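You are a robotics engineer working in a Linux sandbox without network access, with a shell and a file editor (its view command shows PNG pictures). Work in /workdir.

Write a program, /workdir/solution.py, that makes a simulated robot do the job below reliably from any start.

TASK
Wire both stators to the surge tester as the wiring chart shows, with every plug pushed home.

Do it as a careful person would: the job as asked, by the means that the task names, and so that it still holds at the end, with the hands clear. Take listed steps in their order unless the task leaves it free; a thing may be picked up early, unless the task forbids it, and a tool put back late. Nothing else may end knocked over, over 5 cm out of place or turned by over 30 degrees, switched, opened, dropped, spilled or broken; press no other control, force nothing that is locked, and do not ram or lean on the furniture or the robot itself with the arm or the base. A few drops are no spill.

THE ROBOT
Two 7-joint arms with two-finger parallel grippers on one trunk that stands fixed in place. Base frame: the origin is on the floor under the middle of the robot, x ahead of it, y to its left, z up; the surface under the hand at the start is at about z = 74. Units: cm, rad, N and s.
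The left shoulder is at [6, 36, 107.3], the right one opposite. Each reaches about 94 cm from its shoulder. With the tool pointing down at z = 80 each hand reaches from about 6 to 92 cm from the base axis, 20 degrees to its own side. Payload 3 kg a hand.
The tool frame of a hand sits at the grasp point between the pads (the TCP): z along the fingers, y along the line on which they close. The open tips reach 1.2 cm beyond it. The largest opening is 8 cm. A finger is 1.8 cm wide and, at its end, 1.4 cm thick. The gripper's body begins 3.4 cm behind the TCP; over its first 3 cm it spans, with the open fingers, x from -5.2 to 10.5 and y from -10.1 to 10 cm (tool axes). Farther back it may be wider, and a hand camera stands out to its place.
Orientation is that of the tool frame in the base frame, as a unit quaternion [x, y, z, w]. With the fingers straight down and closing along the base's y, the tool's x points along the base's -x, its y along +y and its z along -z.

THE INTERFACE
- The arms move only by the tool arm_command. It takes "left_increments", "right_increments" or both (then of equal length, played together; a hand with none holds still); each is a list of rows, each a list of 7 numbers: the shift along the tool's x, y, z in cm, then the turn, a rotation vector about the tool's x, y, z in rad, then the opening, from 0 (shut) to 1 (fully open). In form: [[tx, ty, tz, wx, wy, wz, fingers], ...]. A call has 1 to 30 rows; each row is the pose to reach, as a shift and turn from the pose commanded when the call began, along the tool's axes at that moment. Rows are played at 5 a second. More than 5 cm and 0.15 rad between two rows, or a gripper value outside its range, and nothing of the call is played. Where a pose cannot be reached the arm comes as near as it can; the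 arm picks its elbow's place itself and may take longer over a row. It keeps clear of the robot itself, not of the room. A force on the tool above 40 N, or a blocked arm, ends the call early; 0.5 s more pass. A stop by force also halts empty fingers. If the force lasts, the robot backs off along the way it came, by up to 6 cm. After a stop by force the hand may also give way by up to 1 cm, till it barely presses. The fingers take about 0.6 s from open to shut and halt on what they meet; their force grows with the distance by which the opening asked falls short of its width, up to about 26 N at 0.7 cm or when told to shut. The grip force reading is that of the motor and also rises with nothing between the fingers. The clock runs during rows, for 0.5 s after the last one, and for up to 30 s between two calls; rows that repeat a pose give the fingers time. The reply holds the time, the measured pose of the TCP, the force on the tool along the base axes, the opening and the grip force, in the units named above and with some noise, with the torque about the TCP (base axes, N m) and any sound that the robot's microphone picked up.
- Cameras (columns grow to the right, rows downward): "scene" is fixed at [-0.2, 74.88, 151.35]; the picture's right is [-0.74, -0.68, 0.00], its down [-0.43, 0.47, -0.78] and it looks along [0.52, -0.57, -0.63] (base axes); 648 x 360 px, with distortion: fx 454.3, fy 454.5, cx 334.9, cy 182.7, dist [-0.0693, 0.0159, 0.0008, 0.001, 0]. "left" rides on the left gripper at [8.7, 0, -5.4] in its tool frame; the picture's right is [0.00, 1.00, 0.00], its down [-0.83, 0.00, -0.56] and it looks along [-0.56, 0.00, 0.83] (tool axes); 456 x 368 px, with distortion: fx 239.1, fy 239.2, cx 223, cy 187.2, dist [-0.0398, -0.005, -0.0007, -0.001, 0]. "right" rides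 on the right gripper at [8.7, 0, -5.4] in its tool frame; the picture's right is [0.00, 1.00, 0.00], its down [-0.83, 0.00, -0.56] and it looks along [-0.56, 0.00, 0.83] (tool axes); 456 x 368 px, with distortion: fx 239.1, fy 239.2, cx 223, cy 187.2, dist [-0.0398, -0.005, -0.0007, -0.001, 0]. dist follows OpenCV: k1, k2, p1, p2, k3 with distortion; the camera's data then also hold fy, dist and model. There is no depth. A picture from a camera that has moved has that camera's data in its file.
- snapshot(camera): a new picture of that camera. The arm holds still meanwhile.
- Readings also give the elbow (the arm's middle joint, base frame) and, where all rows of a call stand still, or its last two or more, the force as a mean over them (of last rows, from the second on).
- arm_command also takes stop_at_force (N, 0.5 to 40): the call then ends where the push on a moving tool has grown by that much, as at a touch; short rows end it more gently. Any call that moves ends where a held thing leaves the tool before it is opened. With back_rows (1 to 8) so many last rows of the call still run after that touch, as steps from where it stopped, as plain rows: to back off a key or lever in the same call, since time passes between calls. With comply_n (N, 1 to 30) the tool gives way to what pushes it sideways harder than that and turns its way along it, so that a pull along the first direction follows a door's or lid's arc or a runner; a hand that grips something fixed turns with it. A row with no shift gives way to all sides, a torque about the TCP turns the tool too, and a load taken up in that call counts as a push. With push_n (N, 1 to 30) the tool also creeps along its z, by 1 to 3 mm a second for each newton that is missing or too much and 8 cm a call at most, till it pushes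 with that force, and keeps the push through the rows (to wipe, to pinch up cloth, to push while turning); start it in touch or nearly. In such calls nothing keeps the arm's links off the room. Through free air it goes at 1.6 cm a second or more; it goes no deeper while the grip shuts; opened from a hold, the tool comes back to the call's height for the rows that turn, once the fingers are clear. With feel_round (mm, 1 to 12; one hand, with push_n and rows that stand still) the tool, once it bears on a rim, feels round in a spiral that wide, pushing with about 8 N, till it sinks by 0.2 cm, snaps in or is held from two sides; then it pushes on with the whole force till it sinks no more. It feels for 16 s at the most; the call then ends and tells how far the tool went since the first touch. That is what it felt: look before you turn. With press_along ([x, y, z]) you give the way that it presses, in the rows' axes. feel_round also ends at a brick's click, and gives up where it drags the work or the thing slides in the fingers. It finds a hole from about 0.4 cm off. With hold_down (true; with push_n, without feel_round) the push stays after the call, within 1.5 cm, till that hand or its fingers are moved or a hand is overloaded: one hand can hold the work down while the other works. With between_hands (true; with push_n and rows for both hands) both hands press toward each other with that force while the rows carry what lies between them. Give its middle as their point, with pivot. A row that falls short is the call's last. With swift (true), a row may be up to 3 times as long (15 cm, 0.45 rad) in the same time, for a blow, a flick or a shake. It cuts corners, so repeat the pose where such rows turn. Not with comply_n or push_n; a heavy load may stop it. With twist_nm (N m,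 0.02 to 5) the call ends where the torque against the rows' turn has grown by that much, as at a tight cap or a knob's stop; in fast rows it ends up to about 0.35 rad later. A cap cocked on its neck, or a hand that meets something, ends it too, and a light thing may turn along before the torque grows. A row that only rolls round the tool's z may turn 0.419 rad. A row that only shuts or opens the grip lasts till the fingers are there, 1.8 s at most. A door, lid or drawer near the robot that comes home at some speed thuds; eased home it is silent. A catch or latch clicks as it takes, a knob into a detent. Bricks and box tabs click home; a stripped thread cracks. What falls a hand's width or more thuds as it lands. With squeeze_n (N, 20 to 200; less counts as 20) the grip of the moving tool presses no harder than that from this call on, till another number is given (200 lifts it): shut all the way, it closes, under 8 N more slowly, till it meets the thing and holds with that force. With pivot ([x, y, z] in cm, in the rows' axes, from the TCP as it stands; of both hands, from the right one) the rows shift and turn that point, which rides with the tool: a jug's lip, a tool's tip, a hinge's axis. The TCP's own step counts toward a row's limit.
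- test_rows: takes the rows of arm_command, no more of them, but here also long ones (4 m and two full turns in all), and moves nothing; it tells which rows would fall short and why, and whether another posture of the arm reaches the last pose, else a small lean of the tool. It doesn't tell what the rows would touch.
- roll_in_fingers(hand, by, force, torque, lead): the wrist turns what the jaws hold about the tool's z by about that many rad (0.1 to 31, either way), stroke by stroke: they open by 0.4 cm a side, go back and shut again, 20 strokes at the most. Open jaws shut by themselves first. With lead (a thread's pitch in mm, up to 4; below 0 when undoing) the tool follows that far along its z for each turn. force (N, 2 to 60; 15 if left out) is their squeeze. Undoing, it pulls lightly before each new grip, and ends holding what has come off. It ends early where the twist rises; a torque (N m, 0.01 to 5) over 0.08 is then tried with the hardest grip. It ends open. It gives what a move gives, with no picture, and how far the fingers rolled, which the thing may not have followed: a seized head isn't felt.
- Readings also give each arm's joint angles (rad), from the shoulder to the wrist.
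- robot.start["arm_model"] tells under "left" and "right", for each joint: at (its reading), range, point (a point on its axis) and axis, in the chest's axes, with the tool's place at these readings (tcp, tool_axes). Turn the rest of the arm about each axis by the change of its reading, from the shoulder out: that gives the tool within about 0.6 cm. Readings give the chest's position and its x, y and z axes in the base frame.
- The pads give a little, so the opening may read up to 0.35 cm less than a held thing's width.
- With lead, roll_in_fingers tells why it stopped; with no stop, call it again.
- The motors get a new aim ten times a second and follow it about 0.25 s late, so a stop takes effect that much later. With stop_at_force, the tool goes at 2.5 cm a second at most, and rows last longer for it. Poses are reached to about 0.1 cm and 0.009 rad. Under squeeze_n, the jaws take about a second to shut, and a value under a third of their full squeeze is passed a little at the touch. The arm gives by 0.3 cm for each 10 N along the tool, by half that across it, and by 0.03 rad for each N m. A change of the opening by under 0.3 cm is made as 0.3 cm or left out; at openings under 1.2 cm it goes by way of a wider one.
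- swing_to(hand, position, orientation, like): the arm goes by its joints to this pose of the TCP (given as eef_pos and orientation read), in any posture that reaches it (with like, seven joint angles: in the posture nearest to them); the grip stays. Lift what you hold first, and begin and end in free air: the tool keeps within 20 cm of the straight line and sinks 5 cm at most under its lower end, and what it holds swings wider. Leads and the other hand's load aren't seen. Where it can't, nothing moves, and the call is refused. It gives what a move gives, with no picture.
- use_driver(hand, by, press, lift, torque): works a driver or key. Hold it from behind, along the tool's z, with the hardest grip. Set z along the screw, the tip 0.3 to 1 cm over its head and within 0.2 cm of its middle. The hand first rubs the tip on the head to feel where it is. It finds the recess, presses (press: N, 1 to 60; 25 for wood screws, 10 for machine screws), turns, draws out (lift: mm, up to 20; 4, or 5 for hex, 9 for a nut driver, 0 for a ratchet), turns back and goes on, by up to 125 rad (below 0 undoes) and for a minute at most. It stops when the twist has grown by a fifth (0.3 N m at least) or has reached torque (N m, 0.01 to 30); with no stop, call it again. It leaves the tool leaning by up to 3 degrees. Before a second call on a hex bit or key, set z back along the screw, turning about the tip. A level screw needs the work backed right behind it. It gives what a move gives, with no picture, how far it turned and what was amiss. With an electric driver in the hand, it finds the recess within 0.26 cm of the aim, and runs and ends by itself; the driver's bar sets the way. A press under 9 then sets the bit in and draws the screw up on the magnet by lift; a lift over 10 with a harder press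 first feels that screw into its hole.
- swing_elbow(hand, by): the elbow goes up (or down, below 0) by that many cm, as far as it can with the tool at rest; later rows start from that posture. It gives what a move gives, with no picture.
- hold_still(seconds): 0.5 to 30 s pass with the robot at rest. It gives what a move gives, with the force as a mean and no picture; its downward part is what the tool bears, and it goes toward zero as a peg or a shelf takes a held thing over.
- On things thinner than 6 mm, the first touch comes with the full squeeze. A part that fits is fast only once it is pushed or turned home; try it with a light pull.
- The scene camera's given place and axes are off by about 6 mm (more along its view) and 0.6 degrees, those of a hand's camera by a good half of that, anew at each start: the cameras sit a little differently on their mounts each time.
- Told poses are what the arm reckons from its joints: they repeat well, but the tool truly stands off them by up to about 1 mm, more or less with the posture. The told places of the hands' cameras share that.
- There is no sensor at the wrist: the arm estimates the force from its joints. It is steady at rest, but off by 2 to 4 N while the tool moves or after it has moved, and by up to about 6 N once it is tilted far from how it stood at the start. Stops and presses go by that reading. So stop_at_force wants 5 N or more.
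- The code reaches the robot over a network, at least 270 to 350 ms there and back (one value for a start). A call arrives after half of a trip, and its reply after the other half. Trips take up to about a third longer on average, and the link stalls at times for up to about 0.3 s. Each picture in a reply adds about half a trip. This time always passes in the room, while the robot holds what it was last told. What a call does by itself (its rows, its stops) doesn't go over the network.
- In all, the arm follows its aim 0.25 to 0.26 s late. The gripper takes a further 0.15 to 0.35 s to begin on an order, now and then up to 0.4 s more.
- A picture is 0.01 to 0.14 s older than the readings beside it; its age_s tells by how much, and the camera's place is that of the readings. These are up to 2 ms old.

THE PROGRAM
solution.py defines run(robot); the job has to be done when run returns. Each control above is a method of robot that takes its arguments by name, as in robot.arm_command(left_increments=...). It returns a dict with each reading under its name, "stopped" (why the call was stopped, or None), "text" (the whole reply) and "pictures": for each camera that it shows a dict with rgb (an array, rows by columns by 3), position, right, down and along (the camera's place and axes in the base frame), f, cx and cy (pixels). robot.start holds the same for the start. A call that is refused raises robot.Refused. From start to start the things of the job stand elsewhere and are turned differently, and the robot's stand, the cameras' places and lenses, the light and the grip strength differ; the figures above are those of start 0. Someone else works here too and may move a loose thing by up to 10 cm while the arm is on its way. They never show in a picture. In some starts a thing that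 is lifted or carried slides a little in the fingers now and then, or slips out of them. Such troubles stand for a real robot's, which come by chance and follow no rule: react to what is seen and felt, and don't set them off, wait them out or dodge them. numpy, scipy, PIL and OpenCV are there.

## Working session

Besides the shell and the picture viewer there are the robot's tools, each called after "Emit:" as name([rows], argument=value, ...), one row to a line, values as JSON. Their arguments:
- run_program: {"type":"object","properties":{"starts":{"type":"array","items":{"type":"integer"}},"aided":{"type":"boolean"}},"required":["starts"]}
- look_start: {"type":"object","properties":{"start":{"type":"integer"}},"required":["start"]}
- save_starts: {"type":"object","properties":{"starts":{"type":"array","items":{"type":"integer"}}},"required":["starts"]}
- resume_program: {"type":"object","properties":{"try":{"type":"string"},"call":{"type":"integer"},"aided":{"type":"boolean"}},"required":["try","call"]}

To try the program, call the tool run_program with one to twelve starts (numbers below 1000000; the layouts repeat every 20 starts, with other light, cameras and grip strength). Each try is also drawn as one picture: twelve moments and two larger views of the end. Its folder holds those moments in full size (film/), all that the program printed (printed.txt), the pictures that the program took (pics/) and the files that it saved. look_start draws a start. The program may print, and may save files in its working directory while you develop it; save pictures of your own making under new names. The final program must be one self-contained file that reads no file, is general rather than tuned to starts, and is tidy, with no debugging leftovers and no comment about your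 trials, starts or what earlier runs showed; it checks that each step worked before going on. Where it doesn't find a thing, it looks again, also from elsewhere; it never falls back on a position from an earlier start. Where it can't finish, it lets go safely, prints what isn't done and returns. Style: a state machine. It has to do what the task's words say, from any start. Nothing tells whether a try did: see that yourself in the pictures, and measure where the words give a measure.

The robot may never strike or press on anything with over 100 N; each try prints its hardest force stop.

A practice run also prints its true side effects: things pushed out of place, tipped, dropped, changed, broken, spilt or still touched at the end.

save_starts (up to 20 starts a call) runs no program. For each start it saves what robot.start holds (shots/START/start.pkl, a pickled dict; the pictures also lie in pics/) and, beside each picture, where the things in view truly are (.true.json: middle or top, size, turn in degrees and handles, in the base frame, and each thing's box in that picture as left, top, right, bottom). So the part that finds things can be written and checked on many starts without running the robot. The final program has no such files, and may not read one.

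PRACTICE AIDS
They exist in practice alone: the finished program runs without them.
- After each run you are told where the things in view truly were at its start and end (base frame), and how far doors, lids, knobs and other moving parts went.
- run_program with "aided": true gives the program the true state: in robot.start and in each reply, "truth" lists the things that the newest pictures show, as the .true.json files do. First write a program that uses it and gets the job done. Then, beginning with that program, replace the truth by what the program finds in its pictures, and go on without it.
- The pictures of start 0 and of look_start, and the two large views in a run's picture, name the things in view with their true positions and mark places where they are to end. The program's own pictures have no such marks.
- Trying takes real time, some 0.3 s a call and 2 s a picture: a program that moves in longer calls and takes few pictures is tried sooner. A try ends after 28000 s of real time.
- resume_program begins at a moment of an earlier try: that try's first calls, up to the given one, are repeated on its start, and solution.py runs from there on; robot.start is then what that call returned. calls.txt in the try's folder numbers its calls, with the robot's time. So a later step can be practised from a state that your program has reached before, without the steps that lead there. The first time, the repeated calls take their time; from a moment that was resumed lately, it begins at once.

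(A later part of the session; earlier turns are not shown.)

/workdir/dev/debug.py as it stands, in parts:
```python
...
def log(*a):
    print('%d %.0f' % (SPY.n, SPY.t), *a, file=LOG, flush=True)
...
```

```bash
cd /workdir/dev; cat parts/60_arms.py; cat ed.py; cat build.py
```

```text
# ---------------------------------------------------------------- arms

ARM_STIFFNESS = 25.0
# Joint angles with the elbow up and the wrist well away from the ends of its range.
EASY_POSTURE = [0.4, -0.1, 0.0, 2.2, -0.4, 0.9, -1.7]


def split_yaw(hand, axes):
    """The tool's yaw, counted so that it doesn't pass the end of the wrist's range, and the rest of its turn."""
    yaw = np.arctan2(-axes[0, 1], axes[1, 1])
    middle = -SIDE[hand] * np.radians(55)
    yaw = middle + (yaw - middle + np.pi) % (2 * np.pi) - np.pi
    return yaw, turn(-yaw * UP) @ axes


def between(hand, start, end, part):
    """The pose that lies this part of the way from one pose to another."""
    (yaw0, rest0), (yaw1, rest1) = split_yaw(hand, start[1]), split_yaw(hand, end[1])
    if angle_between(start[1], end[1]) < 1.75 and abs(yaw1 - yaw0) < np.pi:
        yaw0, rest0, yaw1, rest1 = 0, start[1], 0, end[1]
    rest = rest0 @ turn(part * Rotation.from_matrix(rest0.T @ rest1).as_rotvec())
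    return start[0] + part * (end[0] - start[0]), turn((yaw0 + part * (yaw1 - yaw0)) * UP) @ rest


def angle_between(axes, other):
    return Rotation.from_matrix(axes.T @ other).magnitude()


class Interrupted(Exception):
    """A move ended early: the hand met something, or what it held has left it."""


class Touched(Interrupted):
    """A move ended at the light touch that it was feeling for."""


class Arms:
    """Both arms and their cameras."""

    def __init__(self, robot):
        self.robot, self.reading = robot, robot.start
        self.opening = {hand: robot.start[f"{hand}_gripper_width"] for hand in HANDS}
        self.mount_error = {hand: np.zeros(6) for hand in HANDS}
        self.pop_heard = False

    def pose(self, hand):
        return (np.array(self.reading[f"{hand}_eef_pos"]),
                Rotation.from_quat(self.reading[f"{hand}_orientation"]).as_matrix())

    def is_at(self, hand, pose):
        position, axes = self.pose(hand)
        return np.linalg.norm(position - pose[0]) < 0.5 and angle_between(axes, pose[1]) < 0.05

    def force(self, hand):
        return np.array(self.reading[f"{hand}_contact_force"])

    def width(self, hand):
        return self.reading[f"{hand}_gripper_width"]

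    def look(self, hand):
        return View(self.robot.snapshot(camera=hand)["pictures"][hand], hand, self.mount_error[hand])

    def row(self, hand, pose):
        position, axes = self.pose(hand)
        return [*((pose[0] - position) @ axes), *Rotation.from_matrix(axes.T @ pose[1]).as_rotvec(),
                float(np.clip(self.opening[hand] / 8, 0, 1))]

    def move(self, step=4.5, guard=None, **paths):
        """Lead one hand or both through lists of poses, leg by leg in step. A push of guard newtons interrupts it."""
        last, track = {hand: self.pose(hand) for hand in paths}, []
        for leg in range(max(map(len, paths.values()))):
            goal = {hand: path[min(leg, len(path) - 1)] for hand, path in paths.items()}
            count = max(self.rows_needed(hand, last[hand], goal[hand], step) for hand in paths)
            track += [{hand: between(hand, last[hand], goal[hand], (k + 1) / count) for hand in paths}
                      for k in range(count)]
            last = goal
        track += track[-1:] * (2 if step > 0.6 else 0)
        while track:
            rows = {hand: np.array([self.row(hand, poses[hand]) for poses in track[:30]]) for hand in paths}
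            steps = np.array([np.diff(r[:, :6], axis=0, prepend=0) for r in rows.values()])
            if self.too_long(steps[:, 0]).any():
                track.insert(0, {hand: between(hand, self.pose(hand), track[0][hand], 0.5) for hand in paths})
                continue
            count = int(np.argmax(np.r_[self.too_long(steps).any(0), True]))
            self.play({hand: r[:count] for hand, r in rows.items()}, guard)
            track = track[count:]

    @staticmethod
    def too_long(steps):
        return (np.linalg.norm(steps[..., :3], axis=-1) > 4.9) | (np.linalg.norm(steps[..., 3:], axis=-1) > 0.148)

    @staticmethod
    def rows_needed(hand, start, end, step):
        turning = angle_between(start[1], between(hand, start, end, 0.1)[1]) * 10
        return max(1, int(np.ceil(max(np.linalg.norm(end[0] - start[0]) / step, turning / 0.12))))

    def play(self, rows, guard=None, **manner):
        order = {f"{hand}_increments": np.asarray(r).tolist() for hand, r in rows.items()}
        try:
            self.reading = self.robot.arm_command(**order, **manner, **({"stop_at_force": guard} if guard else {}))
        except self.robot.Refused as refusal:
            raise Interrupted(refusal) from refusal
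        self.pop_heard |= self.heard("pop")
        reason = self.reading["stopped"]
        if reason:
            raise Touched(reason) if "as much as was asked" in reason else Interrupted(reason)

    def creep(self, hand, path, force, step=0.5):
        """Lead a hand slowly through poses. Tells whether it got through without meeting that much force."""
        try:
            self.move(step, force, **{hand: path})
        except Touched:
            return False
        return True

    def unwind(self, hand, pose):
        """Swing an arm by its joints to a pose in free air, in the posture that is nearest to the easy one."""
        with suppress(self.robot.Refused):
            self.reading = self.robot.swing_to(hand=hand, position=pose[0].tolist(), like=EASY_POSTURE,
                                               orientation=Rotation.from_matrix(pose[1]).as_quat().tolist())

    def rise(self, height, hands=HANDS):
        """Raise those of the hands that are under a height straight up to it."""
        poses = {hand: self.pose(hand) for hand in hands}
        paths = {hand: [(np.r_[position[:2], height], axes)] for hand, (position, axes) in poses.items() if position[2] < height - 1}
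        if paths:
            self.move(step=3, **paths)

    def shift(self, hand, by, step=0.3, guard=None):
        """Move a hand's aim by a short way in the base frame, whatever presses on the hand."""
        count = int(np.clip(np.ceil(np.linalg.norm(by) / step), 1, 30))
        local = by @ self.pose(hand)[1]
        self.play({hand: [[*(local * (k + 1) / count), 0, 0, 0, self.opening[hand] / 8] for k in range(count)]}, guard)

    def feel(self, hand, by, force, step=0.2):
        """Shift a hand slowly until the push on it has grown by a force. Tells whether it did."""
        try:
            self.shift(hand, by, step, force)
        except Touched:
            return True
        return False

    def press(self, hand, force, seconds, shift):
        """Press straight down with a force during a shift. With no shift, the hand gives way to the sides."""
        axes, count = self.pose(hand)[1], round(5 * seconds)
        self.play({hand: [[*(shift @ axes * (k + 1) / count), 0, 0, 0, self.opening[hand] / 8] for k in range(count)]},
                  push_n=force, press_along=(-UP @ axes).tolist(), **({} if shift.any() else {"comply_n": 3}))

    def ease(self, hand):
        """Take the hand's aim back up by as much as the arm gives under its push."""
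        self.shift(hand, max(self.force(hand)[2], 0) / ARM_STIFFNESS * UP)

    def grip(self, hand, opening):
        self.opening[hand] = opening
        self.shift(hand, np.zeros(3))

    def wait(self, seconds):
        self.reading = self.robot.hold_still(seconds=seconds)

    def heard(self, sound):
        return sound in self.reading["text"].partition("heard:")[2]
P='/workdir/dev/parts/40_plugs.py'; G='/workdir/dev/parts/50_grasps.py'; A='/workdir/dev/parts/60_arms.py'; J='/workdir/dev/parts/70_job.py'; D='/workdir/dev/debug.py'; S='/workdir/dev/parts/30_sockets.py'
def sub(f,a,b):
    s=open(f).read(); assert s.count(a)==1,(f,a,s.count(a)); open(f,'w').write(s.replace(a,b))
def span(f,a,b,new):
    s=open(f).read(); assert s.count(a)==1,(a,s.count(a)); i=s.index(a); j=s.index(b,i+1); open(f,'w').write(s[:i]+new+s[j:])
"""build.py [final] | [stop=N] [resume=run:call:state] [extra=file]"""
import sys,glob,pickle,base64,re
src=''.join(open(f).read() for f in sorted(glob.glob('/workdir/dev/parts/*.py')))
a=dict(x.split('=') if '=' in x else (x,1) for x in sys.argv[1:])
if 'final' not in a:
    res=None
    if 'resume' in a:
        res=[]
        for item in a['resume'].split(','):
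            r,n,name=item.split(':'); S=pickle.load(open(glob.glob('/workdir/runs/%s*/states.pkl'%r)[0],'rb'))
            res.append((int(n),name,base64.b64encode(S[int(n),name]).decode()))
    names=[n for n in 'survey study_chart take_stock choose_lead pick_up hang_up take_hanging hand_over bring_down plug_in unplug inspect fetch lay_down draw_back push_back withdraw let_hang let_go'.split() if 'def %s(self'%n in src]
    src+='\nRESUME=%r\nSTOP_AFTER=%s\nSTATE_NAMES=%r\n'%(res,a.get('stop',99),names)+open('/workdir/dev/debug.py').read()
    if 'extra' in a: src+=open(a['extra']).read()
compile(src,'solution','exec'); open('/workdir/solution.py','w').write(src)
```

```bash
cd /workdir/dev; diff parts_028/70_job.py parts/70_job.py; diff parts_028/60_arms.py parts/60_arms.py
```

```text
12,13c12,15
< HOME_DEPTH = 1.8
< ROCKING = np.outer(np.interp(np.arange(1, 19), (0, 5, 14, 18), (0, -0.3, 0.24, 0)), heading(0))
---
> # How deep the pin goes when the plug is home, and at least when the plug's body rests on a cord.
> HOME_DEPTH, CORD_DEPTH = 1.83, 1.49
> # The hand's shifts along x, push by push, for a plug that sticks on its way in.
> SWAYS = (0, -0.3, 0.3, 0.24, -0.24, -0.3, 0.3, 0.24, -0.24)
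567c569,571
<         """Push the cords off a socket by leading the pin round it, just over the deck."""
---
>         """Set the pin down between the cords on a socket and push them off by leading it round, just over the deck.
> 
>         Before and behind the row, where no plug stands in the way, it also goes far out to the sides."""
569d572
<         facing = turn(self.rows[hand][row][3] * UP)
571,574c574,579
<         angles = np.radians(np.arange(0, 451, 30))
<         ring = np.c_[np.cos(angles) * np.where(np.cos(angles) > 0, reach, 1.9),
<                      np.sin(angles) * np.where(np.sin(angles) > 0, left, right), 0 * angles] @ facing.T
<         self.aim(hand, socket + 0.7 * UP)
---
>         back, wide = min(reach, 2.4), min(reach, 3.5) * (reach > 2)
>         ring = [(reach, 0), (reach, max(wide, left)), (reach, left), (-back, left), (-back, max(wide, left)),
>                 (-back, -max(wide, right)), (-back, -right), (reach, -right), (reach, -max(wide, right)), (reach, 0), (0, 0)]
>         facing = turn(self.rows[hand][row][3] * UP)
>         self.arms.shift(hand, 2.8 * UP, 0.7)
>         self.arms.move(step=1, **{hand: [plugging_pose(self.held[hand], socket + height * UP) for height in (3.7, 0.7)]})
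576c581
<         self.arms.creep(hand, [plugging_pose(self.held[hand], socket + way + 0.14 * UP) for way in (*ring, ring[-1] / 3)], 7, 0.55)
---
>         self.arms.creep(hand, [plugging_pose(self.held[hand], socket + facing @ (*way, 0.14)) for way in ring], 7, 0.55)
580c585,589
<         """Lower the pin at a place and push. Tells how deep it went and whether it snapped in."""
---
>         """Lower the pin at a place and push, but not on a cord. Tells how deep it went and whether it is home."""
>         def push(force, seconds, sway=0):
>             self.arms.press(hand, force, seconds, sway * heading(0))
>             return place[2] - self.tip(hand)[2], self.arms.heard("snap")
> 
583,590c592,597
<         self.arms.press(hand, 12, 1.2)
<         snapped, depth = self.arms.heard("snap"), place[2] - self.tip(hand)[2]
<         for stroke in range(4 if depth > 0.5 else 0):
<             self.arms.press(hand, 23, rocking=ROCKING if stroke in (1, 2) and not snapped else None)
<             last, depth = depth, place[2] - self.tip(hand)[2]
<             snapped |= self.arms.heard("snap")
<             if depth - last < 0.05 and (snapped or stroke):
<                 break
---
>         depth, snapped = push(12, 1.2)
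>         for sway in SWAYS:
>             if 0.5 < depth < CORD_DEPTH and not snapped:
>                 depth, snapped = push(23, 1 if sway else 1.6, sway)
>         if snapped:
>             depth, _ = push(23, 1.6)
592c599
<         return depth, snapped
---
>         return depth, snapped and abs(depth - HOME_DEPTH) < 0.09
604,605c611,612
<             depth, snapped = self.insert(hand, socket + (*offsets[misses], 0))
<             if snapped and depth > HOME_DEPTH - 0.12:
---
>             depth, home = self.insert(hand, socket + (*offsets[misses], 0))
>             if home:
145,150c145,149
<     def press(self, hand, force, seconds=1.6, rocking=None):
<         """Press straight down with a force, giving way to the sides or else rocking through a list of shifts."""
<         axes = self.pose(hand)[1]
<         shifts = np.zeros((round(5 * seconds), 3)) if rocking is None else rocking @ axes
<         self.play({hand: [[*shift, 0, 0, 0, self.opening[hand] / 8] for shift in shifts]},
<                   push_n=force, press_along=(-UP @ axes).tolist(), **({"comply_n": 3} if rocking is None else {}))
---
>     def press(self, hand, force, seconds, shift):
>         """Press straight down with a force during a shift. With no shift, the hand gives way to the sides."""
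>         axes, count = self.pose(hand)[1], round(5 * seconds)
>         self.play({hand: [[*(shift @ axes * (k + 1) / count), 0, 0, 0, self.opening[hand] / 8] for k in range(count)]},
>                   push_n=force, press_along=(-UP @ axes).tolist(), **({} if shift.any() else {"comply_n": 3}))
```

```bash
cd /workdir/dev; sed -n 318,450p parts/70_job.py; cat parts/10_head.py
```

```text
                    watching = plug.middle + (-13, 3 * side, 3), pointing(180, 60)
                    self.arms.move(**{hand: [watching]})
                    plug, missed = None, missed + 1
                missed += 1 if plug or last else 4
                self.arms.wait(0.5 + 0.3 * missed)
                last = plug
        return None

    def take_hanging(self, hand, near, tries=0, turns=0):
        """Take the hanging plug upright. One whose cord is bent toward the hand's camera is first turned round."""
        holder = OTHER[hand]
        plug = tries < 6 and self.watch(hand, near)
        if plug and pitch_of(plug, facing_of(plug)) < -9:
            position, axes = self.arms.pose(holder)
            self.arms.move(**{holder: [(position, turn(np.radians(60) * SIDE[holder] * (-1) ** turns * UP) @ axes)]})
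            plug, turns = self.watch(hand, plug.middle), turns + 1
        if not plug:
            self.note_failure("the hanging plug could not be taken")
            return self.lay_down if self.holds(holder) else self.take_stock
        if self.grip_hanging(hand, plug, np.interp(tries, (1, 4), (1, 1.6))):
            return self.take_stock
        self.note_failure("the hanging plug could not be gripped")
        return lambda: self.take_hanging(hand, plug.middle, tries + 1, turns)

    def grip_hanging(self, hand, plug, leeway):
        """Grip a hanging plug, coming from the hand's own side so that the cord passes inside its camera.

        Tells whether it sits well; if not, the hand pulls a kinked cord straight, lets go and draws back."""
        facing = facing_of(plug)
        pitch = np.clip(pitch_of(plug, facing), -2, 40)
        aside = np.clip(1.2 - 4 * SIDE[hand] * plug.axis @ facing[:, 1], 0.5, 2)
        sag = min(2 * (plug.axis @ facing[:, 1]) ** 2, 0.5)
        bend = np.degrees(np.arccos(-plug.axis[2]))

        def at(x, y, z=0):
            axes = facing @ pointing(180, LEAN + pitch)
            return plug.middle - axes @ HELD.middle + facing @ (x, y * SIDE[hand], z - sag), axes

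        way_in = [at(-3.7, 7), at(-3, aside + 0.3), at(0, aside)]
        self.arms.move(step=3, **{hand: way_in})
        if not self.arms.is_at(hand, way_in[-1]):
            self.arms.move(step=3, **{hand: [at(-4, 7), at(-10, 24, 8)]})
            self.arms.unwind(hand, at(-10, 24, 8))
            self.arms.move(step=3, **{hand: way_in})
        for _ in range(3):
            seen = find_hanging(self.arms.look(hand), self.white[hand], self.colour, plug.middle, 5, plug.axes)
            error = (seen.middle - plug.middle) @ facing * (1, 1, 0) if seen else np.zeros(3)
            plug = Plug(plug.middle + facing @ error, plug.axes)
            if abs(error[0]) > 0.25 or abs(error[1]) > 1.5:
                self.arms.move(step=1, **{hand: [at(0, aside)]})
            self.arms.grip(hand, 0)
            flat = 1.02 < self.arms.width(hand) <= 1.21
            held = self.holds(hand) and self.measure_held(self.arms.look(hand), HELD)
            if flat and held and sits_near(held, 0.45 * leeway, 7 * leeway):
                self.held[hand] = held
                return True
            if bend > 32 and self.holds(hand):
                pitch, flat = -0.3 * pitch, False
                self.arms.move(step=1, **{hand: [at(0, aside)]})
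                self.arms.feel(hand, -(1.5 + bend / 18) * UP, 5, 0.25)
            self.arms.grip(hand, 7)
            if not (flat and held):
                break
            gripped = held.carried_by(*self.arms.pose(hand))
            plug.middle = gripped.middle - aside * SIDE[hand] * facing[:, 1] + sag * UP
            pitch = max(pitch_of(gripped, facing), -2)
            self.arms.move(step=1, **{hand: [at(0, aside)]})
        self.arms.move(step=3, **{hand: [at(-3, aside), at(-4, 5), at(-11, 5, 1)]})
        return False

    def measure_held(self, view, guess, tip_height=None):
        """The plug between a hand's fingers, in the tool's axes. None if it doesn't show.

        tip_height is where the pin's tip is known to be, from a touch."""
        pose, share = self.arms.pose(view.hand), colour_share(view.rgb, self.white[view.hand], self.colour)

        def fit(start):
            if tip_height is not None:
                start = Plug(start.middle + (tip_height - start.tip[2]) * UP, start.axes)
            return fit_plug([view], [share], start, [0.6, 0.06, 0.6 if tip_height is None else 0.002, 0.015, 0.15, 0.15])

        fits = []
        for slide, pivot in ((0, 0), (-0.6, 0), (0.6, 0), (0, -0.15), (0, 0.15), (0, -0.3), (0, 0.3)):
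            axis = turn([0, pivot, 0]) @ (guess.axis * (1, 0, 1))
            fits.append(fit(Plug(guess.middle * (1, 0, 1) + slide * axis, axes_along(axis, (1, 0, 0))).carried_by(*pose)))
        plug = max(fits, key=lambda plug: plug.support)
        if tip_height is not None:
            plug = fit(plug)
        return plug.seen_from(*pose) if plug.support > 0.45 else None

    def hand_over(self):
        """The hand that picked the lead up brings its end beneath the other hand and lets it hang."""
        giver, holder, side = self.lifter, OTHER[self.lifter], SIDE[self.lifter]

        def at(x, y, z):
            return HAND_OVER + (x, y * side, z)

        raised, lowered = pointing(-90 * side, -80), pointing(180, 72)
        rolling = axes_along([0.45, -0.5 * side, -0.74], [1, side, 0])
        self.arms.move(step=3, **{
            holder: [(at(*place), UPRIGHT) for place in ((-4, -5, 10), (-5, -6, 17), (-3, -7, 20), (0, -7, 22), (0, -5, 25), (0, -2, 31))],
            giver: [(at(0, 9, 32.7), raised), (at(0, 13, 20), raised), (at(-2, 13, 14), raised), (at(-6, 10, 11.2), rolling),
                    (at(-7, 6, 8.3), lowered), (at(-5, 4, 4.3), lowered)]})
        self.arms.grip(giver, 7)
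        self.lifter = None
        return lambda: self.take_hanging(giver, at(0, 1, 1))

    def bring_down(self):
        """Bring the two hands, each with its plug, side by side, feeling whether the cord has caught on one of them."""
        def at(y, **heights):
            return {hand: [(HAND_OVER + (0, y * SIDE[hand], z), UPRIGHT)] for hand, z in heights.items()}

        lower, upper = sorted(HANDS, key=lambda hand: self.arms.pose(hand)[0][2])
        if self.arms.pose(upper)[0][2] > 115:
            self.arms.move(step=3, **at(8.5, **{lower: 2, upper: 18}))
            try:
                self.arms.move(step=0.5, guard=8, **at(12.5, **{lower: 6, upper: 8}))
            except Touched:
                self.note_failure("the cord caught on a hand")
                self.held = {hand: None for hand in HANDS}
        return self.plug_in if all(self.held.values()) else self.let_hang

    def let_hang(self):
        """A hand whose plug sits badly goes beneath the other one and lets the plug hang, to take it anew."""
        hand = next(hand for hand in HANDS if self.held[hand] is None)
        holder, side = OTHER[hand], SIDE[hand]

        def at(x, y, z):
            return HAND_OVER + (x, y * side, z), UPRIGHT

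        self.arms.rise(94)
        self.arms.move(step=3, **{hand: [at(0, 11.5, 7), at(0, 8.5, 2), at(0, 2, 3)], holder: [at(0, -11.5, 7), at(0, -8.5, 18), at(0, -2, 31)]})
        self.arms.grip(hand, 7)
"""Wire two stators to the surge tester as the wiring chart shows."""
from contextlib import suppress

import cv2
import numpy as np
from scipy import ndimage
from scipy.optimize import least_squares
from scipy.spatial.transform import Rotation

UP = np.array([0.0, 0.0, 1.0])
HANDS = ("left", "right")
SIDE = {"left": 1, "right": -1}
OTHER = {"left": "right", "right": "left"}
COLOURS = ("red", "yellow", "blue", "green")

TABLE_Z = 74.0
# Sockets from left to right: their names, their places along the row and the row's height over the table.
SOCKETS = {"tester": tuple("12345678"), "fixture": ("AU", "AV", "AW", "AE", "BU", "BV", "BW", "BE")}
ALONG_ROW = {"tester": 3.8 * (3.5 - np.arange(8)),
             "fixture": np.array([13.9, 10.1, 6.3, 2.5, -2.5, -6.3, -10.1, -13.9])}
ROW_HEIGHT = {"tester": 5.0, "fixture": 6.0}
RING_RADII = {"tester": (0.47, 0.85), "fixture": (0.46, 0.9)}


def unit(v):
    v = np.asarray(v, float)
    return v / np.linalg.norm(v)


def turn(vector):
    return Rotation.from_rotvec(vector).as_matrix()


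def heading(angle):
    return np.array([np.cos(angle), np.sin(angle), 0.0])


def pointing(yaw, lean=0.0):
    """Tool axes with the fingers down. The camera looks toward the heading yaw and is raised by lean (degrees)."""
    return Rotation.from_euler("ZY", [yaw, lean], degrees=True).as_matrix() @ np.diag([-1.0, 1.0, -1.0])


def axes_along(z, x):
    """Axes with the given z, and with their x as near as can be to the given one."""
    z = unit(z)
    x = unit(np.asarray(x, float) - z * (z @ x))
    return np.column_stack([x, np.cross(z, x), z])
```

```bash
cd /workdir; ls runs/033* | head -40; cat dev/debug.py | head -90
```

```text
runs/033_start61:
calls.txt
film
film.png
log.txt
pics
printed.txt
solution.py
states.pkl

runs/033_start62:
calls.txt
film
film.png
log.txt
pics
printed.txt
solution.py
states.pkl

runs/033_start63:
calls.txt
film
film.png
log.txt
pics
printed.txt
solution.py
states.pkl

runs/033_start64:
calls.txt
film
film.png
log.txt
pics
printed.txt
solution.py
states.pkl



# ================= practice wrapper (not part of the final program) =================
import pickle, base64, time, traceback
np.set_printoptions(precision=2, suppress=True, linewidth=200)
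LOG = open('log.txt', 'w')
class Spy:
    def __init__(s, r, n0=0):
        s.r, s.n, s.start, s.Refused, s.t, s.truth = r, n0, r.start, r.Refused, 0, []
    def __getattr__(s, name):
        def call(**k):
            out = getattr(s.r, name)(**k); s.n += 1; s.t = out.get('t', s.t)
            if 'truth' in out: s.truth = out['truth']
            if name == 'snapshot':
                s.last = 'c%03d_%s' % (s.n, k['camera']); p = out['pictures'][k['camera']]
                log('   pic', s.last)
            if out.get('stopped') and not (k.get('stop_at_force') in (6, 7) and 'changed by' in out['stopped']): log('   STOPPED', out['stopped'][:90], k.get('stop_at_force'))
            if 'heard:' in out.get('text', ''): log('   heard', out['text'].partition('heard:')[2][:40].strip().split('\n')[0])
            return out
        return call
def log(*a):
    print('%d %.0f' % (SPY.n, SPY.t), *a, file=LOG, flush=True)
def truth_near(p, d=3):
    c = [(np.linalg.norm(np.array(t['centre']) - p), t) for t in SPY.truth if 'tilt' in t and 'plug' in t['name']]
    c = min(c, key=lambda x: x[0], default=None)
    return (c[1]['centre'], c[1]['tilt']) if c and c[0] < d else None
def show(p):
    return None if not p else '%s ax%s s%.2f' % (p.middle, p.axis, p.support)
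def wrap(owner, name, after):
    f = owner[name] if isinstance(owner, dict) else getattr(owner, name)
    def g(*a, **k):
        out = f(*a, **k); after(out, *a, **k); return out
    g.__name__ = name
    owner.__setitem__(name, g) if isinstance(owner, dict) else setattr(owner, name, g)
G = globals()
wrap(G, 'find_hanging', lambda o, *a: log('   hanging', show(o), o and ('centre', o.at([0, 0, .4]), truth_near(o.middle))))
wrap(G, 'find_chart', lambda o, *a: log('   chart', o))
wrap(G, 'read_chart', lambda o, *a: log('   wiring', o))
wrap(G, 'free_part', lambda o, v, w, c, p: log('   free', v.hand, c, round(o[0]), o[1] - {c}, p.middle, '%.2f' % p.support) if o[0] < 42 else None)
wrap(G, 'fit_row', lambda o, r, p, rings: log('   row', r, sorted(rings), (o - p) * [1, 1, 1, 57]))
wrap(Job, 'measure_rows', lambda o, j, h: log('   rows', h, j.rows[h], j.arms.mount_error[h] * [1, 1, 1, 100, 100, 100], j.white[h]))
def _held(o, j, v, g, z=None):
    w = o and o.carried_by(*j.arms.pose(v.hand))
    log('   held', v.hand, show(o), 'w', j.arms.width(v.hand), 'pinned' if z else '', o and ('centre', w.at([0, 0, .4]), 'tilt %.0f' % np.degrees(np.arccos(-w.axis[2])), truth_near(w.middle)))
wrap(Job, 'measure_held', _held)
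wrap(Job, 'note_failure', lambda o, j, r, weight=1: log('   FAILURE', str(r)[:100]))
def _shift(o, A, h, by, *a):
    if False: log('   shift', by, 'tip', JOB.tip(h) - getattr(SPY, 'socket', 0), 'F', A.force(h), truth_near(JOB.tip(h), 5))
wrap(Arms, 'shift', _shift)
def _move(o, A, step=0, guard=None, **paths):
    for h, path in paths.items():
        p, R = A.pose(h); e, a = p - path[-1][0], np.degrees(angle_between(R, path[-1][1]))
        if np.linalg.norm(e) > 0.5 or a > 2: log('   SHORT', h, e, '%.0f deg' % a, 'goal', path[-1][0], A.reading[h + '_joint angles'], A.reading['text'].partition('as far as the arm can')[2][:90].replace('\n', ' '))
wrap(Arms, 'move', _move)
wrap(Arms, 'unwind', lambda o, A, h, p: log('   unwound', h, A.reading[h + '_joint angles'], A.is_at(h, p)))
wrap(Job, 'slip_out', lambda o, j, h, *t: log('   slipped out', h, j.arms.pose(h)[0], j.arms.force(h)))
wrap(Arms, 'wait', lambda o, A, s: log('   waited', A.force('left'), A.force('right')) if max(np.linalg.norm(A.force(h)) for h in HANDS) > 5 else None)
wrap(Arms, 'feel', lambda o, A, h, by, *a: log('   feel', h, by, o, 'at', A.pose(h)[0], 'F', A.force(h), *(('tip', JOB.tip(h) - getattr(SPY, 'socket', 0), truth_near(JOB.tip(h), 5)) if JOB.held.get(h) else ())))
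wrap(G, 'locate', lambda o, *a: log('   located', show(o), ('centre', o.at([0, 0, .4]), 'tilt %.0f' % np.degrees(np.arccos(-o.axis[2])), truth_near(o.middle))))
wrap(Arms, 'grip', lambda o, A, h, w: log('   grip', h, w, '->', A.width(h), A.reading[h + '_grip_force'], A.pose(h)[0], 'F', A.force(h)))
wrap(Arms, 'press', lambda o, A, h, f, s, shift: log('   press', f, 'rock' if shift.any() else '', 'tip', JOB.tip(h) - getattr(SPY, 'socket', 0) if JOB.held.get(h) else A.pose(h)[0], 'F', A.force(h)))
wrap(Job, 'survey_socket', lambda o, j, h, e: (setattr(SPY, 'socket', o[0]), log('   cords', h, e, o[0], len(o[1]), 'nearest %.2f' % distance_to(o[1], o[0]))))
wrap(Job, 'sweep', lambda o, j, h, e, r: log('   swept', r))
wrap(Job, 'insert', lambda o, j, h, p, *a: log('   INSERT', j.link, 'miss', p - SPY.socket, 'depth %.2f' % o[0], o[1], 'F', j.arms.force(h), truth_near(j.tip(h) + 2.9 * UP, 2)))
wrap(Job, 'touch_deck', lambda o, j, h, s, c: log('   touched', o, show(j.held[h])))
STATES = {}
def spy_state(name):
    f = getattr(Job, name)
    def g(j, *a):
        d = {k: v for k, v in j.__dict__.items() if k not in ('arms', 'overview')}
        pack = lambda x: ({'_cls': type(x).__name__, **{k: pack(v) for k, v in x.__dict__.items()}} if isinstance(x, (Plug, Grasp)) else
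                          {k: pack(v) for k, v in x.items()} if isinstance(x, dict) else type(x)(map(pack, x)) if isinstance(x, (tuple, list)) else x)
        STATES[SPY.n, name] = pickle.dumps((pack(d), pack(a), dict(j.arms.opening), j.arms.mount_error, {k: v for k, v in j.arms.reading.items() if k not in ('pictures', 'truth')}))
        pickle.dump(STATES, open('states.pkl', 'wb'))
        extra = (a[0].hand, 'back', a[0].part, 'cost %.1f' % a[0].cost, a[0].pose[0], 'z', a[0].pose[1][:, 2]) if name == 'pick_up' else a[2:] if name == 'take_hanging' else ''
        log('STATE', name, j.link, *extra)
        if name == 'choose_lead' and len(j.filled) >= 2 * STOP_AFTER and j.to_do: raise GiveUp('practice stop')
        if SPY.t > 2700 and name != 'let_go': raise GiveUp('too long')
        return f(j, *a)
    setattr(Job, name, g)
for n in STATE_NAMES: spy_state(n)
def unpack(x):
    if isinstance(x, dict) and '_cls' in x:
        o = object.__new__(G[x['_cls']]); o.__dict__.update({k: unpack(v) for k, v in x.items() if k != '_cls'}); return o
    return {k: unpack(v) for k, v in x.items()} if isinstance(x, dict) else type(x)(map(unpack, x)) if isinstance(x, (tuple, list)) else x
_init = Job.__init__
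def run(robot):
    global SPY, JOB
    SPY = Spy(robot); t0 = time.time()
    if RESUME:
```

```bash
cd /workdir/runs; echo 61; grep -n -B9 -A1 "INSERT" 033_start61/log.txt | grep -A3 -B8 "1\.71\]" | cut -c1-190 | head -40; echo; echo "all snap depth (033, 028)"; python3 - <<'E'
import re,glob
for d in sorted(glob.glob('033_*')):
    L=open(d+'/log.txt').read().split('\n'); out=[]; seq=[]; snap=False
    for l in L:
        if 'heard' in l and 'snap' in l: snap=True
        m=re.search(r'press (\d+) (rock)? *tip \[([^\]]*)\] F \[([^\]]*)\]',l)
        if m:
            z=-float(m.group(3).split()[2]); f=float(m.group(4).split()[2]); seq.append('%.2f%s%s(%d)'%(z,'r' if m.group(2) else '','*' if snap else '',f)); snap=False
        if 'INSERT' in l:
            ok='True' in l.split('depth')[1][:12]
            out.append((ok,' '.join(seq), l.split('F')[-1][-40:])); seq=[]
    print(d, L[-2][:60])
    for ok,s,t in out:
        sn=[float(x[:4]) for x in s.split() if '*' in x]
        if not ok or (sn and sn[0]<1.77): print('   ',ok,s)
E
```

```text
61
--
276-288 646    pic c288_left
277-288 646    held left [ 0.1  -0.01  0.94] ax[-0.37 -0.01  0.93] s0.74 w 1.1 pinned ('centre', array([50.17,  0.6 , 82.87]), 'tilt 0', None)
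278-289 648    touched True [ 0.1  -0.01  0.94] ax[-0.37 -0.01  0.93] s0.74
279-295 664    swept 2
280-297 669    feel left [-0.  -0.  -1.9] True at [50.94  1.5  83.39] F [ 0.7 -0.6 -1.8] tip [ 0.13  0.05 -0.71] None
281-298 671    press 12  tip [ 0.1   0.04 -1.24] F [-0.6  2.6  9.4]
282-299 674    heard snap
283-299 674    press 23  tip [ 0.12  0.03 -1.71] F [-0.7  0.6 17.9]
284-300 676    press 23  tip [ 0.12  0.02 -1.8 ] F [-0.9  1.4 21.4]
285:301 678    INSERT (2, 1, 'yellow') miss [0. 0. 0.] depth 1.80 True F [ 3.  -1.8  3.3] None
286-302 679    grip left 2.4 -> 2.4 0.1 [50.86  1.46 82.4 ] F [-0.1 -0.4  0.6]

all snap depth (033, 028)
033_start61 811 1836    pic c811_right
    True 1.24(9) 1.71*(17) 1.80(21)
033_start62 1229 2534    feel right [ 0.  0. 20.] False at [ 57.74 -16.6
    False 1.22(10) 1.55(22)
    False 1.20(10) 1.55(22)
    False 1.31(9) 1.59(23)
    False 1.32(9) 1.64*(20) 1.64(22)
    False 1.15(11) 1.33(23) 1.39r(21) 1.48r(22) 1.52r(23)
    False 1.30(11) 1.62*(23) 1.62(23)
    False 1.35(11) 1.63(22)
    False 1.26(9) 1.59*(22) 1.59(22)
    False 1.29(9) 1.61(22)
    False 0.95(2) 1.62(22)
033_start63 767 1686    SHORT left [-0.05 -4.15  8.44] 0 deg goal [ 58. 
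033_start64 799 1857    pic c799_right
    False 1.08(10) 1.13(22) 1.29r(18) 1.34r(25) 1.34r(22) 1.34r(23) 1.37r(21) 1.39r(23) 1.39r(23) 1.39r(23)
    False 0.05(11)
033_start65 876 1972    pic c876_right
    True 1.19(11) 1.72*(18) 1.79(22)
    False 1.24(10) 1.57(22)
    False 1.30(11) 1.61(23)
033_start66 753 1775    pic c753_right
    False 0.93(3) 1.55(22)
    False 1.13(2) 1.57(23)
033_start67 833 1962    pic c833_right
033_start71 798 1798    pic c798_right
    True 1.26(9) 1.36*(9) 1.80*(22) 1.80(22)
033_start74 768 1781    pic c768_right
033_start76 1348 2820    feel left [ 0.  0. 20.] False at [ 63.59   0.29
    False 1.23(9) 1.58(20)
    False 1.32(11) 1.61(22)
    False 0.03(11)
    False 0.03(11)
    False 0.01(12)
    False 0.05(11)
    False 0.03(12)
    False 0.02(12)
    False 0.95(11) 1.10(22) 1.11r(21) 1.11r(22) 1.56r(17)
    False 0.01(11)
    False 1.30(9) 1.58(22)
    False 1.22(7) 1.53(21)
    False 1.33(10) 1.56(22)
033_start77 926 2099    pic c926_right
    False 1.32(10) 1.63(22)
    False 1.30*(9) 1.61(21)
    False 0.02(12)
    False 0.07(11)
    False 0.02(11)
    False 0.04(12)
    False 0.01(11)
033_start78 850 1900    pic c850_right
    False 0.04(10)
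    False 0.01(12)
    False 0.01(11)
    False 0.01(13)
    False 1.10(10) 1.33(22) 1.57r(19)
    False 0.01(13)
```

```bash
cd /workdir/runs; grep -n "SHORT\|STATE\|FAILURE\|STOPPED\|unwound" 033_start63/log.txt | tail -32 | cut -c1-260; echo; for d in 028_* 033_* 024_* 023_*; do echo $d $(grep -c "meet the other" $d/log.txt) $(tail -1 $d/log.txt | cut -c1-80); done
```

```text
626:638 1416 STATE take_hanging (6, 3, 'green')
643:652 1435 STATE take_stock (6, 3, 'green')
644:653 1437 STATE bring_down (6, 3, 'green')
645:655 1444 STATE plug_in (6, 3, 'green')
662:670 1472 STATE withdraw (6, 3, 'green')
663:672 1492 STATE take_stock (6, 3, 'green')
664:673 1494 STATE plug_in (6, 3, 'green')
682:695 1539 STATE withdraw None
683:697 1559 STATE take_stock None
684:698 1560 STATE choose_lead None
685:700 1568    unwound left [0.284, -0.01, 0.274, 2.051, -0.417, 1.393, -0.873] True
686:701 1570    unwound right [0.042, -0.253, -0.124, 2.365, -0.599, 1.07, -1.346] True
689:704 1572 STATE pick_up (7, 7, 'green') right back plug cost 0.0 [ 45.14 -37.73  75.4 ] z [ 0.  0. -1.]
692:709 1583 STATE hang_up (7, 7, 'green')
693:711 1593 STATE take_hanging (7, 7, 'green')
708:724 1610 STATE take_stock (7, 7, 'green')
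709:725 1612 STATE hand_over (7, 7, 'green')
711:728 1624 STATE take_hanging (7, 7, 'green')
726:741 1640 STATE take_stock (7, 7, 'green')
727:742 1642 STATE bring_down (7, 7, 'green')
728:744 1650 STATE plug_in (7, 7, 'green')
731:747 1655    SHORT right [0.08 0.03 0.84] 0 deg goal [ 62.59 -28.74  85.47] [-2.625, -0.386, 2.868, 2.37, 0.623, -0.026, -3.489] : row 4 (row 4: the arm would meet the other arm; short by 0.8 cm and 0.0 rad) left joints
735:749 1656    SHORT right [-2.   -0.    0.88] 0 deg goal [ 64.75 -28.73  85.31] [-2.632, -0.389, 2.873, 2.367, 0.623, -0.028, -3.492] : row 1 (row 1: the arm would meet the other arm; short by 0.7 cm and 0.0 rad) right joint
738:750 1658    FAILURE a plug would not go in
739:750 1658 STATE take_stock (7, 7, 'green')
740:751 1659 STATE bring_down (7, 7, 'green')
741:751 1659 STATE let_hang (7, 7, 'green')
743:755 1670 STATE take_hanging (7, 7, 'green')
756:765 1683 STATE take_stock (7, 7, 'green')
757:766 1685 STATE bring_down (7, 7, 'green')
758:767 1686    SHORT right [ 1.    3.24 -0.31] 17 deg goal [ 58.   -8.5 102.3] [-1.871, -0.524, 2.196, 1.689, -2.606, -0.571, -0.101] : row 2 (row 2: the arm would meet the other arm; short by 0.7 cm and 0.0 rad) right_eef_p
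759:767 1686    SHORT left [-0.05 -4.15  8.44] 0 deg goal [ 58.    8.5 118.3] [0.281, -0.079, 0.319, 1.782, -0.264, 1.066, -2.45] : row 2 (row 2: the arm would meet the other arm; short by 0.7 cm and 0.0 rad) right_eef_p

028_start52 0 815 1868 pic c815_right
028_start53 0 806 1896 pic c806_right
028_start59 0 801 1832 pic c801_right
028_start60 0
028_start68 0 831 1931 pic c831_right
028_start69 0 902 1998 pic c902_right
028_start70 0 780 1843 pic c780_right
028_start75 0 817 1892 pic c817_right
033_start61 0 811 1836 pic c811_right
033_start62 8 1229 2534 feel right [ 0. 0. 20.] False at [ 57.74 -16.65 102.02] F [-0.4 0
033_start63 4 767 1686 SHORT left [-0.05 -4.15 8.44] 0 deg goal [ 58. 8.5 118.3] [0.281
033_start64 0 799 1857 pic c799_right
033_start65 0 876 1972 pic c876_right
033_start66 0 753 1775 pic c753_right
033_start67 0 833 1962 pic c833_right
033_start71 0 798 1798 pic c798_right
033_start74 0 768 1781 pic c768_right
033_start76 0 1348 2820 feel left [ 0. 0. 20.] False at [ 63.59 0.29 105.93] F [-0.5 0.
033_start77 0 926 2099 pic c926_right
033_start78 0 850 1900 pic c850_right
024_start42 0 819 1750 pic c819_right
024_start43 0 789 1736 pic c789_right
024_start44 0 867 1933 pic c867_right
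024_start47 0 807 1841 pic c807_right
024_start48 4 937 2147 STATE let_go (3, 5, 'yellow')
024_start49 0 879 1921 pic c879_right
024_start54 0 813 1815 pic c813_right
024_start57 0 939 2060 pic c939_right
023_start45 0 871 1813 pic c871_right
023_start50 0 806 1642 pic c806_right
023_start51 1 807 1732 pic c807_right
023_start55 1 936 1932 pic c936_right
```

```bash
cd /workdir/runs; for s in 76 77 78 64; do echo == $s; awk '/INSERT/{ if ($0 ~ /False/ || prev) {print h; print f; print $0}; prev=($0 ~ /False/)} /touched/{h=$0} /feel .*-1.9/{f=$0}' 033_start$s/log.txt | sed -E 's/ +/ /g' | cut -c1-150 | awk 'NR%3==1{printf "%s | ", substr($0, index($0,"True")+5)} NR%3==2{printf "%s | ", substr($0,index($0,"tip"),24)} NR%3==0{print substr($0,index($0,"INSERT")+7,62)}'; done; grep -rn "test_rows" /workdir/dev/*.py /workdir/runs/0[01]*/solution.py 2>/dev/null | head -5; grep -rn "test_rows" /workdir/runs/*/calls.txt | head -3
```

```text
== 76
[0.03 0.01 1.04] ax[-0.4 -0.02 0.92] s0.00 | tip [ 0.07 0.06 -0.81] N | (2, 1, 'yellow') miss [0. 0. 0.] depth 1.58 False F [ 3.1 -1.6
[0.11 0.01 1.04] ax[-0.39 -0. 0.92] s0.80 | tip [ 0.1 -0. -0.82] Non | (2, 1, 'yellow') miss [0. 0. 0.] depth 1.80 True F [ 4.4 -3.5 
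[ 0. -0.04 1.23] ax[-0.47 -0. 0.88] s0.00 | tip [ 0.01 0.05 -1.13] N | (4, 2, 'blue') miss [0. 0. 0.] depth 1.61 False F [1.5 3. 5.2]
[0.04 0. 1.24] ax[-0.43 -0. 0.9 ] s0.63 | tip [ 0.05 -0.06 -0.73]  | (4, 2, 'blue') miss [0. 0. 0.] depth 1.83 True F [0.5 3.8 3.7]
[ 0.1 -0.01 0.83] ax[-0.53 -0. 0.84] s0.80 | tip [ 0. -0.03 -0.01] No | (6, 3, 'green') miss [0. 0. 0.] depth 0.03 False F [-1.3 0.7 0
[0.12 0. 0.84] ax[-0.52 -0. 0.85] s0.80 | tip [-0.02 0.05 -0.02] N | (6, 3, 'green') miss [0. 0. 0.] depth 0.03 False F [-1.9 2.7 3
[0.12 0. 0.84] ax[-0.52 -0. 0.85] s0.00 | tip [-0.19 -0.06 -0.01]  | (6, 3, 'green') miss [-0.22 0. 0. ] depth 0.01 False F [-3.1 0
[0.13 0. 0.84] ax[-0.52 -0. 0.85] s0.00 | tip [ 0.16 0.04 -0.01] N | (6, 3, 'green') miss [0.22 0. 0. ] depth 0.05 False F [-3.2 1.
[0.12 0. 0.85] ax[-0.52 -0. 0.85] s0.00 | tip [ 0.02 0.17 -0.02] N | (6, 3, 'green') miss [0. 0.2 0. ] depth 0.03 False F [-1.3 2.7
[0.19 0.01 0.9 ] ax[-0.47 0.01 0.88] s0.77 | tip [ 0.04 -0.19 -0.02]  | (6, 3, 'green') miss [ 0. -0.2 0. ] depth 0.02 False F [-1.2 3
[0.18 0.02 0.86] ax[-0.48 0. 0.88] s0.66 | tip [-0.31 -0.04 -0.56]  | (6, 3, 'green') miss [-0.42 0. 0. ] depth 1.56 False F [1.4 4.
[0.2 0.02 0.88] ax[-0.45 0.01 0.89] s0.76 | tip [-0.41 0.04 -0. ] No | (6, 3, 'green') miss [-0.42 0. 0. ] depth 0.01 False F [-2.2 2
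[0.34 0.02 0.62] ax[-0.5 0.02 0.86] s0.60 | tip [ 0.11 -0.08 -0.56]  | (6, 3, 'green') miss [0. 0. 0.] depth 1.58 False F [0.3 4.3 3.
[0.3 0.05 0.57] ax[-0.5 0.02 0.86] s0.61 | tip [ 0.06 -0.13 -0.5 ]  | (6, 3, 'green') miss [0. 0. 0.] depth 1.53 False F [1.2 2.7 4.
[0.3 0.02 0.59] ax[-0.49 0.01 0.87] s0.59 | tip [ 0.05 -0.03 -0.79]  | (6, 3, 'green') miss [0. 0. 0.] depth 1.56 False F [-1. 2.6 3.
[0.31 0.01 0.58] ax[-0.49 0.01 0.87] s0.61 | tip [ 0.07 -0.04 -0.47]  | (6, 3, 'green') miss [0. 0. 0.] depth 1.79 True F [-0.5 3.7 4.
== 77
[-0.17 -0.01 0.91] ax[-0.38 -0. 0.93] s0.82 | tip [ 0.06 0.01 -0.52] N | (0, 0, 'red') miss [0. 0. 0.] depth 1.63 False F [4.7 1.1 3.2]
[-0.18 -0.01 0.93] ax[-0.36 -0. 0.93] s0.84 | tip [ 0.05 0.03 -0.15] N | (0, 0, 'red') miss [0. 0. 0.] depth 1.61 False F [3.8 1.4 5.8]
[-0.18 -0. 0.89] ax[-0.33 -0.01 0.94] s0.81 | tip [ 0.11 0.04 -0.71] N | (0, 0, 'red') miss [0. 0. 0.] depth 1.81 True F [ 3.2 -2.2 1.6
[-0.04 -0.01 0.85] ax[-0.49 -0.01 0.87] s0.00 | tip [0.05 0.03 0.01] Non | (3, 5, 'yellow') miss [0. 0. 0.] depth 0.02 False F [1. 1.3 2.
[-0.05 -0.01 0.87] ax[-0.49 -0.01 0.87] s0.00 | tip [ 0.09 -0.01 -0.03]  | (3, 5, 'yellow') miss [0. 0. 0.] depth 0.07 False F [1.1 1.8 3
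[-0.05 -0.01 0.87] ax[-0.49 -0.01 0.87] s0.00 | tip [-0.25 -0. -0.01] No | (3, 5, 'yellow') miss [-0.22 0. 0. ] depth 0.02 False F [0.1 0
[-0.05 -0.01 0.87] ax[-0.49 -0.01 0.87] s0.00 | tip [ 0.2 0.05 -0. ] Non | (3, 5, 'yellow') miss [0.22 0. 0. ] depth 0.04 False F [1.3 2.
[0.07 0.01 0.95] ax[-0.36 0. 0.93] s0.72 | tip [-0.07 0.25 0. ] Non | (3, 5, 'yellow') miss [0. 0.2 0. ] depth 0.01 False F [0.1 1.4
[0.11 0.02 0.97] ax[-0.36 0. 0.93] s0.76 | tip [ 0.04 -0.11 -0.08]  | (3, 5, 'yellow') miss [ 0. -0.2 0. ] depth 1.81 True F [4. 3.9
== 78
[-0.32 -0.01 0.85] ax[-0.37 -0.01 0.93] s0.58 | tip [-0.01 0.01 -0.04] N | (1, 4, 'red') miss [0. 0. 0.] depth 0.04 False F [ 0.4 -1.4 2.
[-0.33 -0.01 0.87] ax[-0.37 -0.01 0.93] s0.00 | tip [ 0.01 0.02 -0.01] N | (1, 4, 'red') miss [0. 0. 0.] depth 0.01 False F [ 0.7 -2.8 3.
[-0.32 -0.01 0.84] ax[-0.37 -0.01 0.93] s0.00 | tip [-0.2 -0.03 0. ] Non | (1, 4, 'red') miss [-0.22 0. 0. ] depth 0.01 False F [ 0.8 -2.
[-0.32 -0.01 0.85] ax[-0.37 -0.01 0.93] s0.00 | tip [0.28 0.05 0. ] None | (1, 4, 'red') miss [0.22 0. 0. ] depth 0.01 False F [-1.4 -1.2
[-0.32 -0.01 0.85] ax[-0.37 -0.01 0.93] s0.00 | tip [ 0.06 0.18 -0.11] N | (1, 4, 'red') miss [0. 0.2 0. ] depth 1.82 True F [ 4.7 -5.4 3
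[-0.34 0.05 1.44] ax[-0.4 -0.01 0.92] s0.84 | tip [ 0.06 -0.02 -0.65]  | (2, 1, 'yellow') miss [0. 0. 0.] depth 1.57 False F [ 3.6 -4.5
[-0.26 0.05 1.51] ax[-0.3 0. 0.95] s0.79 | tip [ 0.14 -0.07 -0.09]  | (2, 1, 'yellow') miss [0. 0. 0.] depth 1.87 True F [ 2.7 -3.3 
[-0.23 0.01 1.44] ax[-0.42 -0.03 0.91] s0.65 | tip [-0.08 -0.01 -0. ] N | (6, 3, 'green') miss [0. 0. 0.] depth 0.01 False F [-0.7 -2.8 
[-0.29 0.04 1.43] ax[-0.43 -0.02 0.9 ] s0.72 | tip [ 0.05 0.05 -0.14] N | (6, 3, 'green') miss [0. 0. 0.] depth 1.83 True F [ 3.8 -3.9 0
== 64
[-0.27 0.01 0.92] ax[-0.41 -0.01 0.91] s0.00 | tip [ 0.12 -0.03 -0.46]  | (5, 6, 'blue') miss [0. 0. 0.] depth 1.39 False F [ 1.4 -1. 5.
[-0.26 0.01 0.91] ax[-0.41 -0.01 0.91] s0.00 | tip [ 0.05 -0.01 -0.57]  | (5, 6, 'blue') miss [0. 0. 0.] depth 1.77 True F [ 4.5 -3.9 6.
[-0.02 -0. 1.02] ax[-0.49 0.01 0.87] s0.57 | tip [ 0.01 -0.01 -0. ] N | (7, 7, 'green') miss [0. 0. 0.] depth 0.05 False F [ 5. -1.9 4
[-0.04 -0. 1.04] ax[-0.49 0.01 0.87] s0.00 | tip [ 0.15 -0.06 -1.05]  | (7, 7, 'green') miss [0. 0. 0.] depth 1.78 True F [ 5.2 -2.9 6
/workdir/runs/003_start0/solution.py:60:        print(name,robot.test_rows(left_increments=rows)['text'])
/workdir/runs/003_start0/solution.py:64:    print(robot.test_rows(left_increments=rows)['text'])
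/workdir/runs/003_start0/calls.txt:21:21 31.1 s test_rows
/workdir/runs/003_start0/calls.txt:22:22 31.5 s test_rows
/workdir/runs/003_start0/calls.txt:23:23 31.8 s test_rows
```

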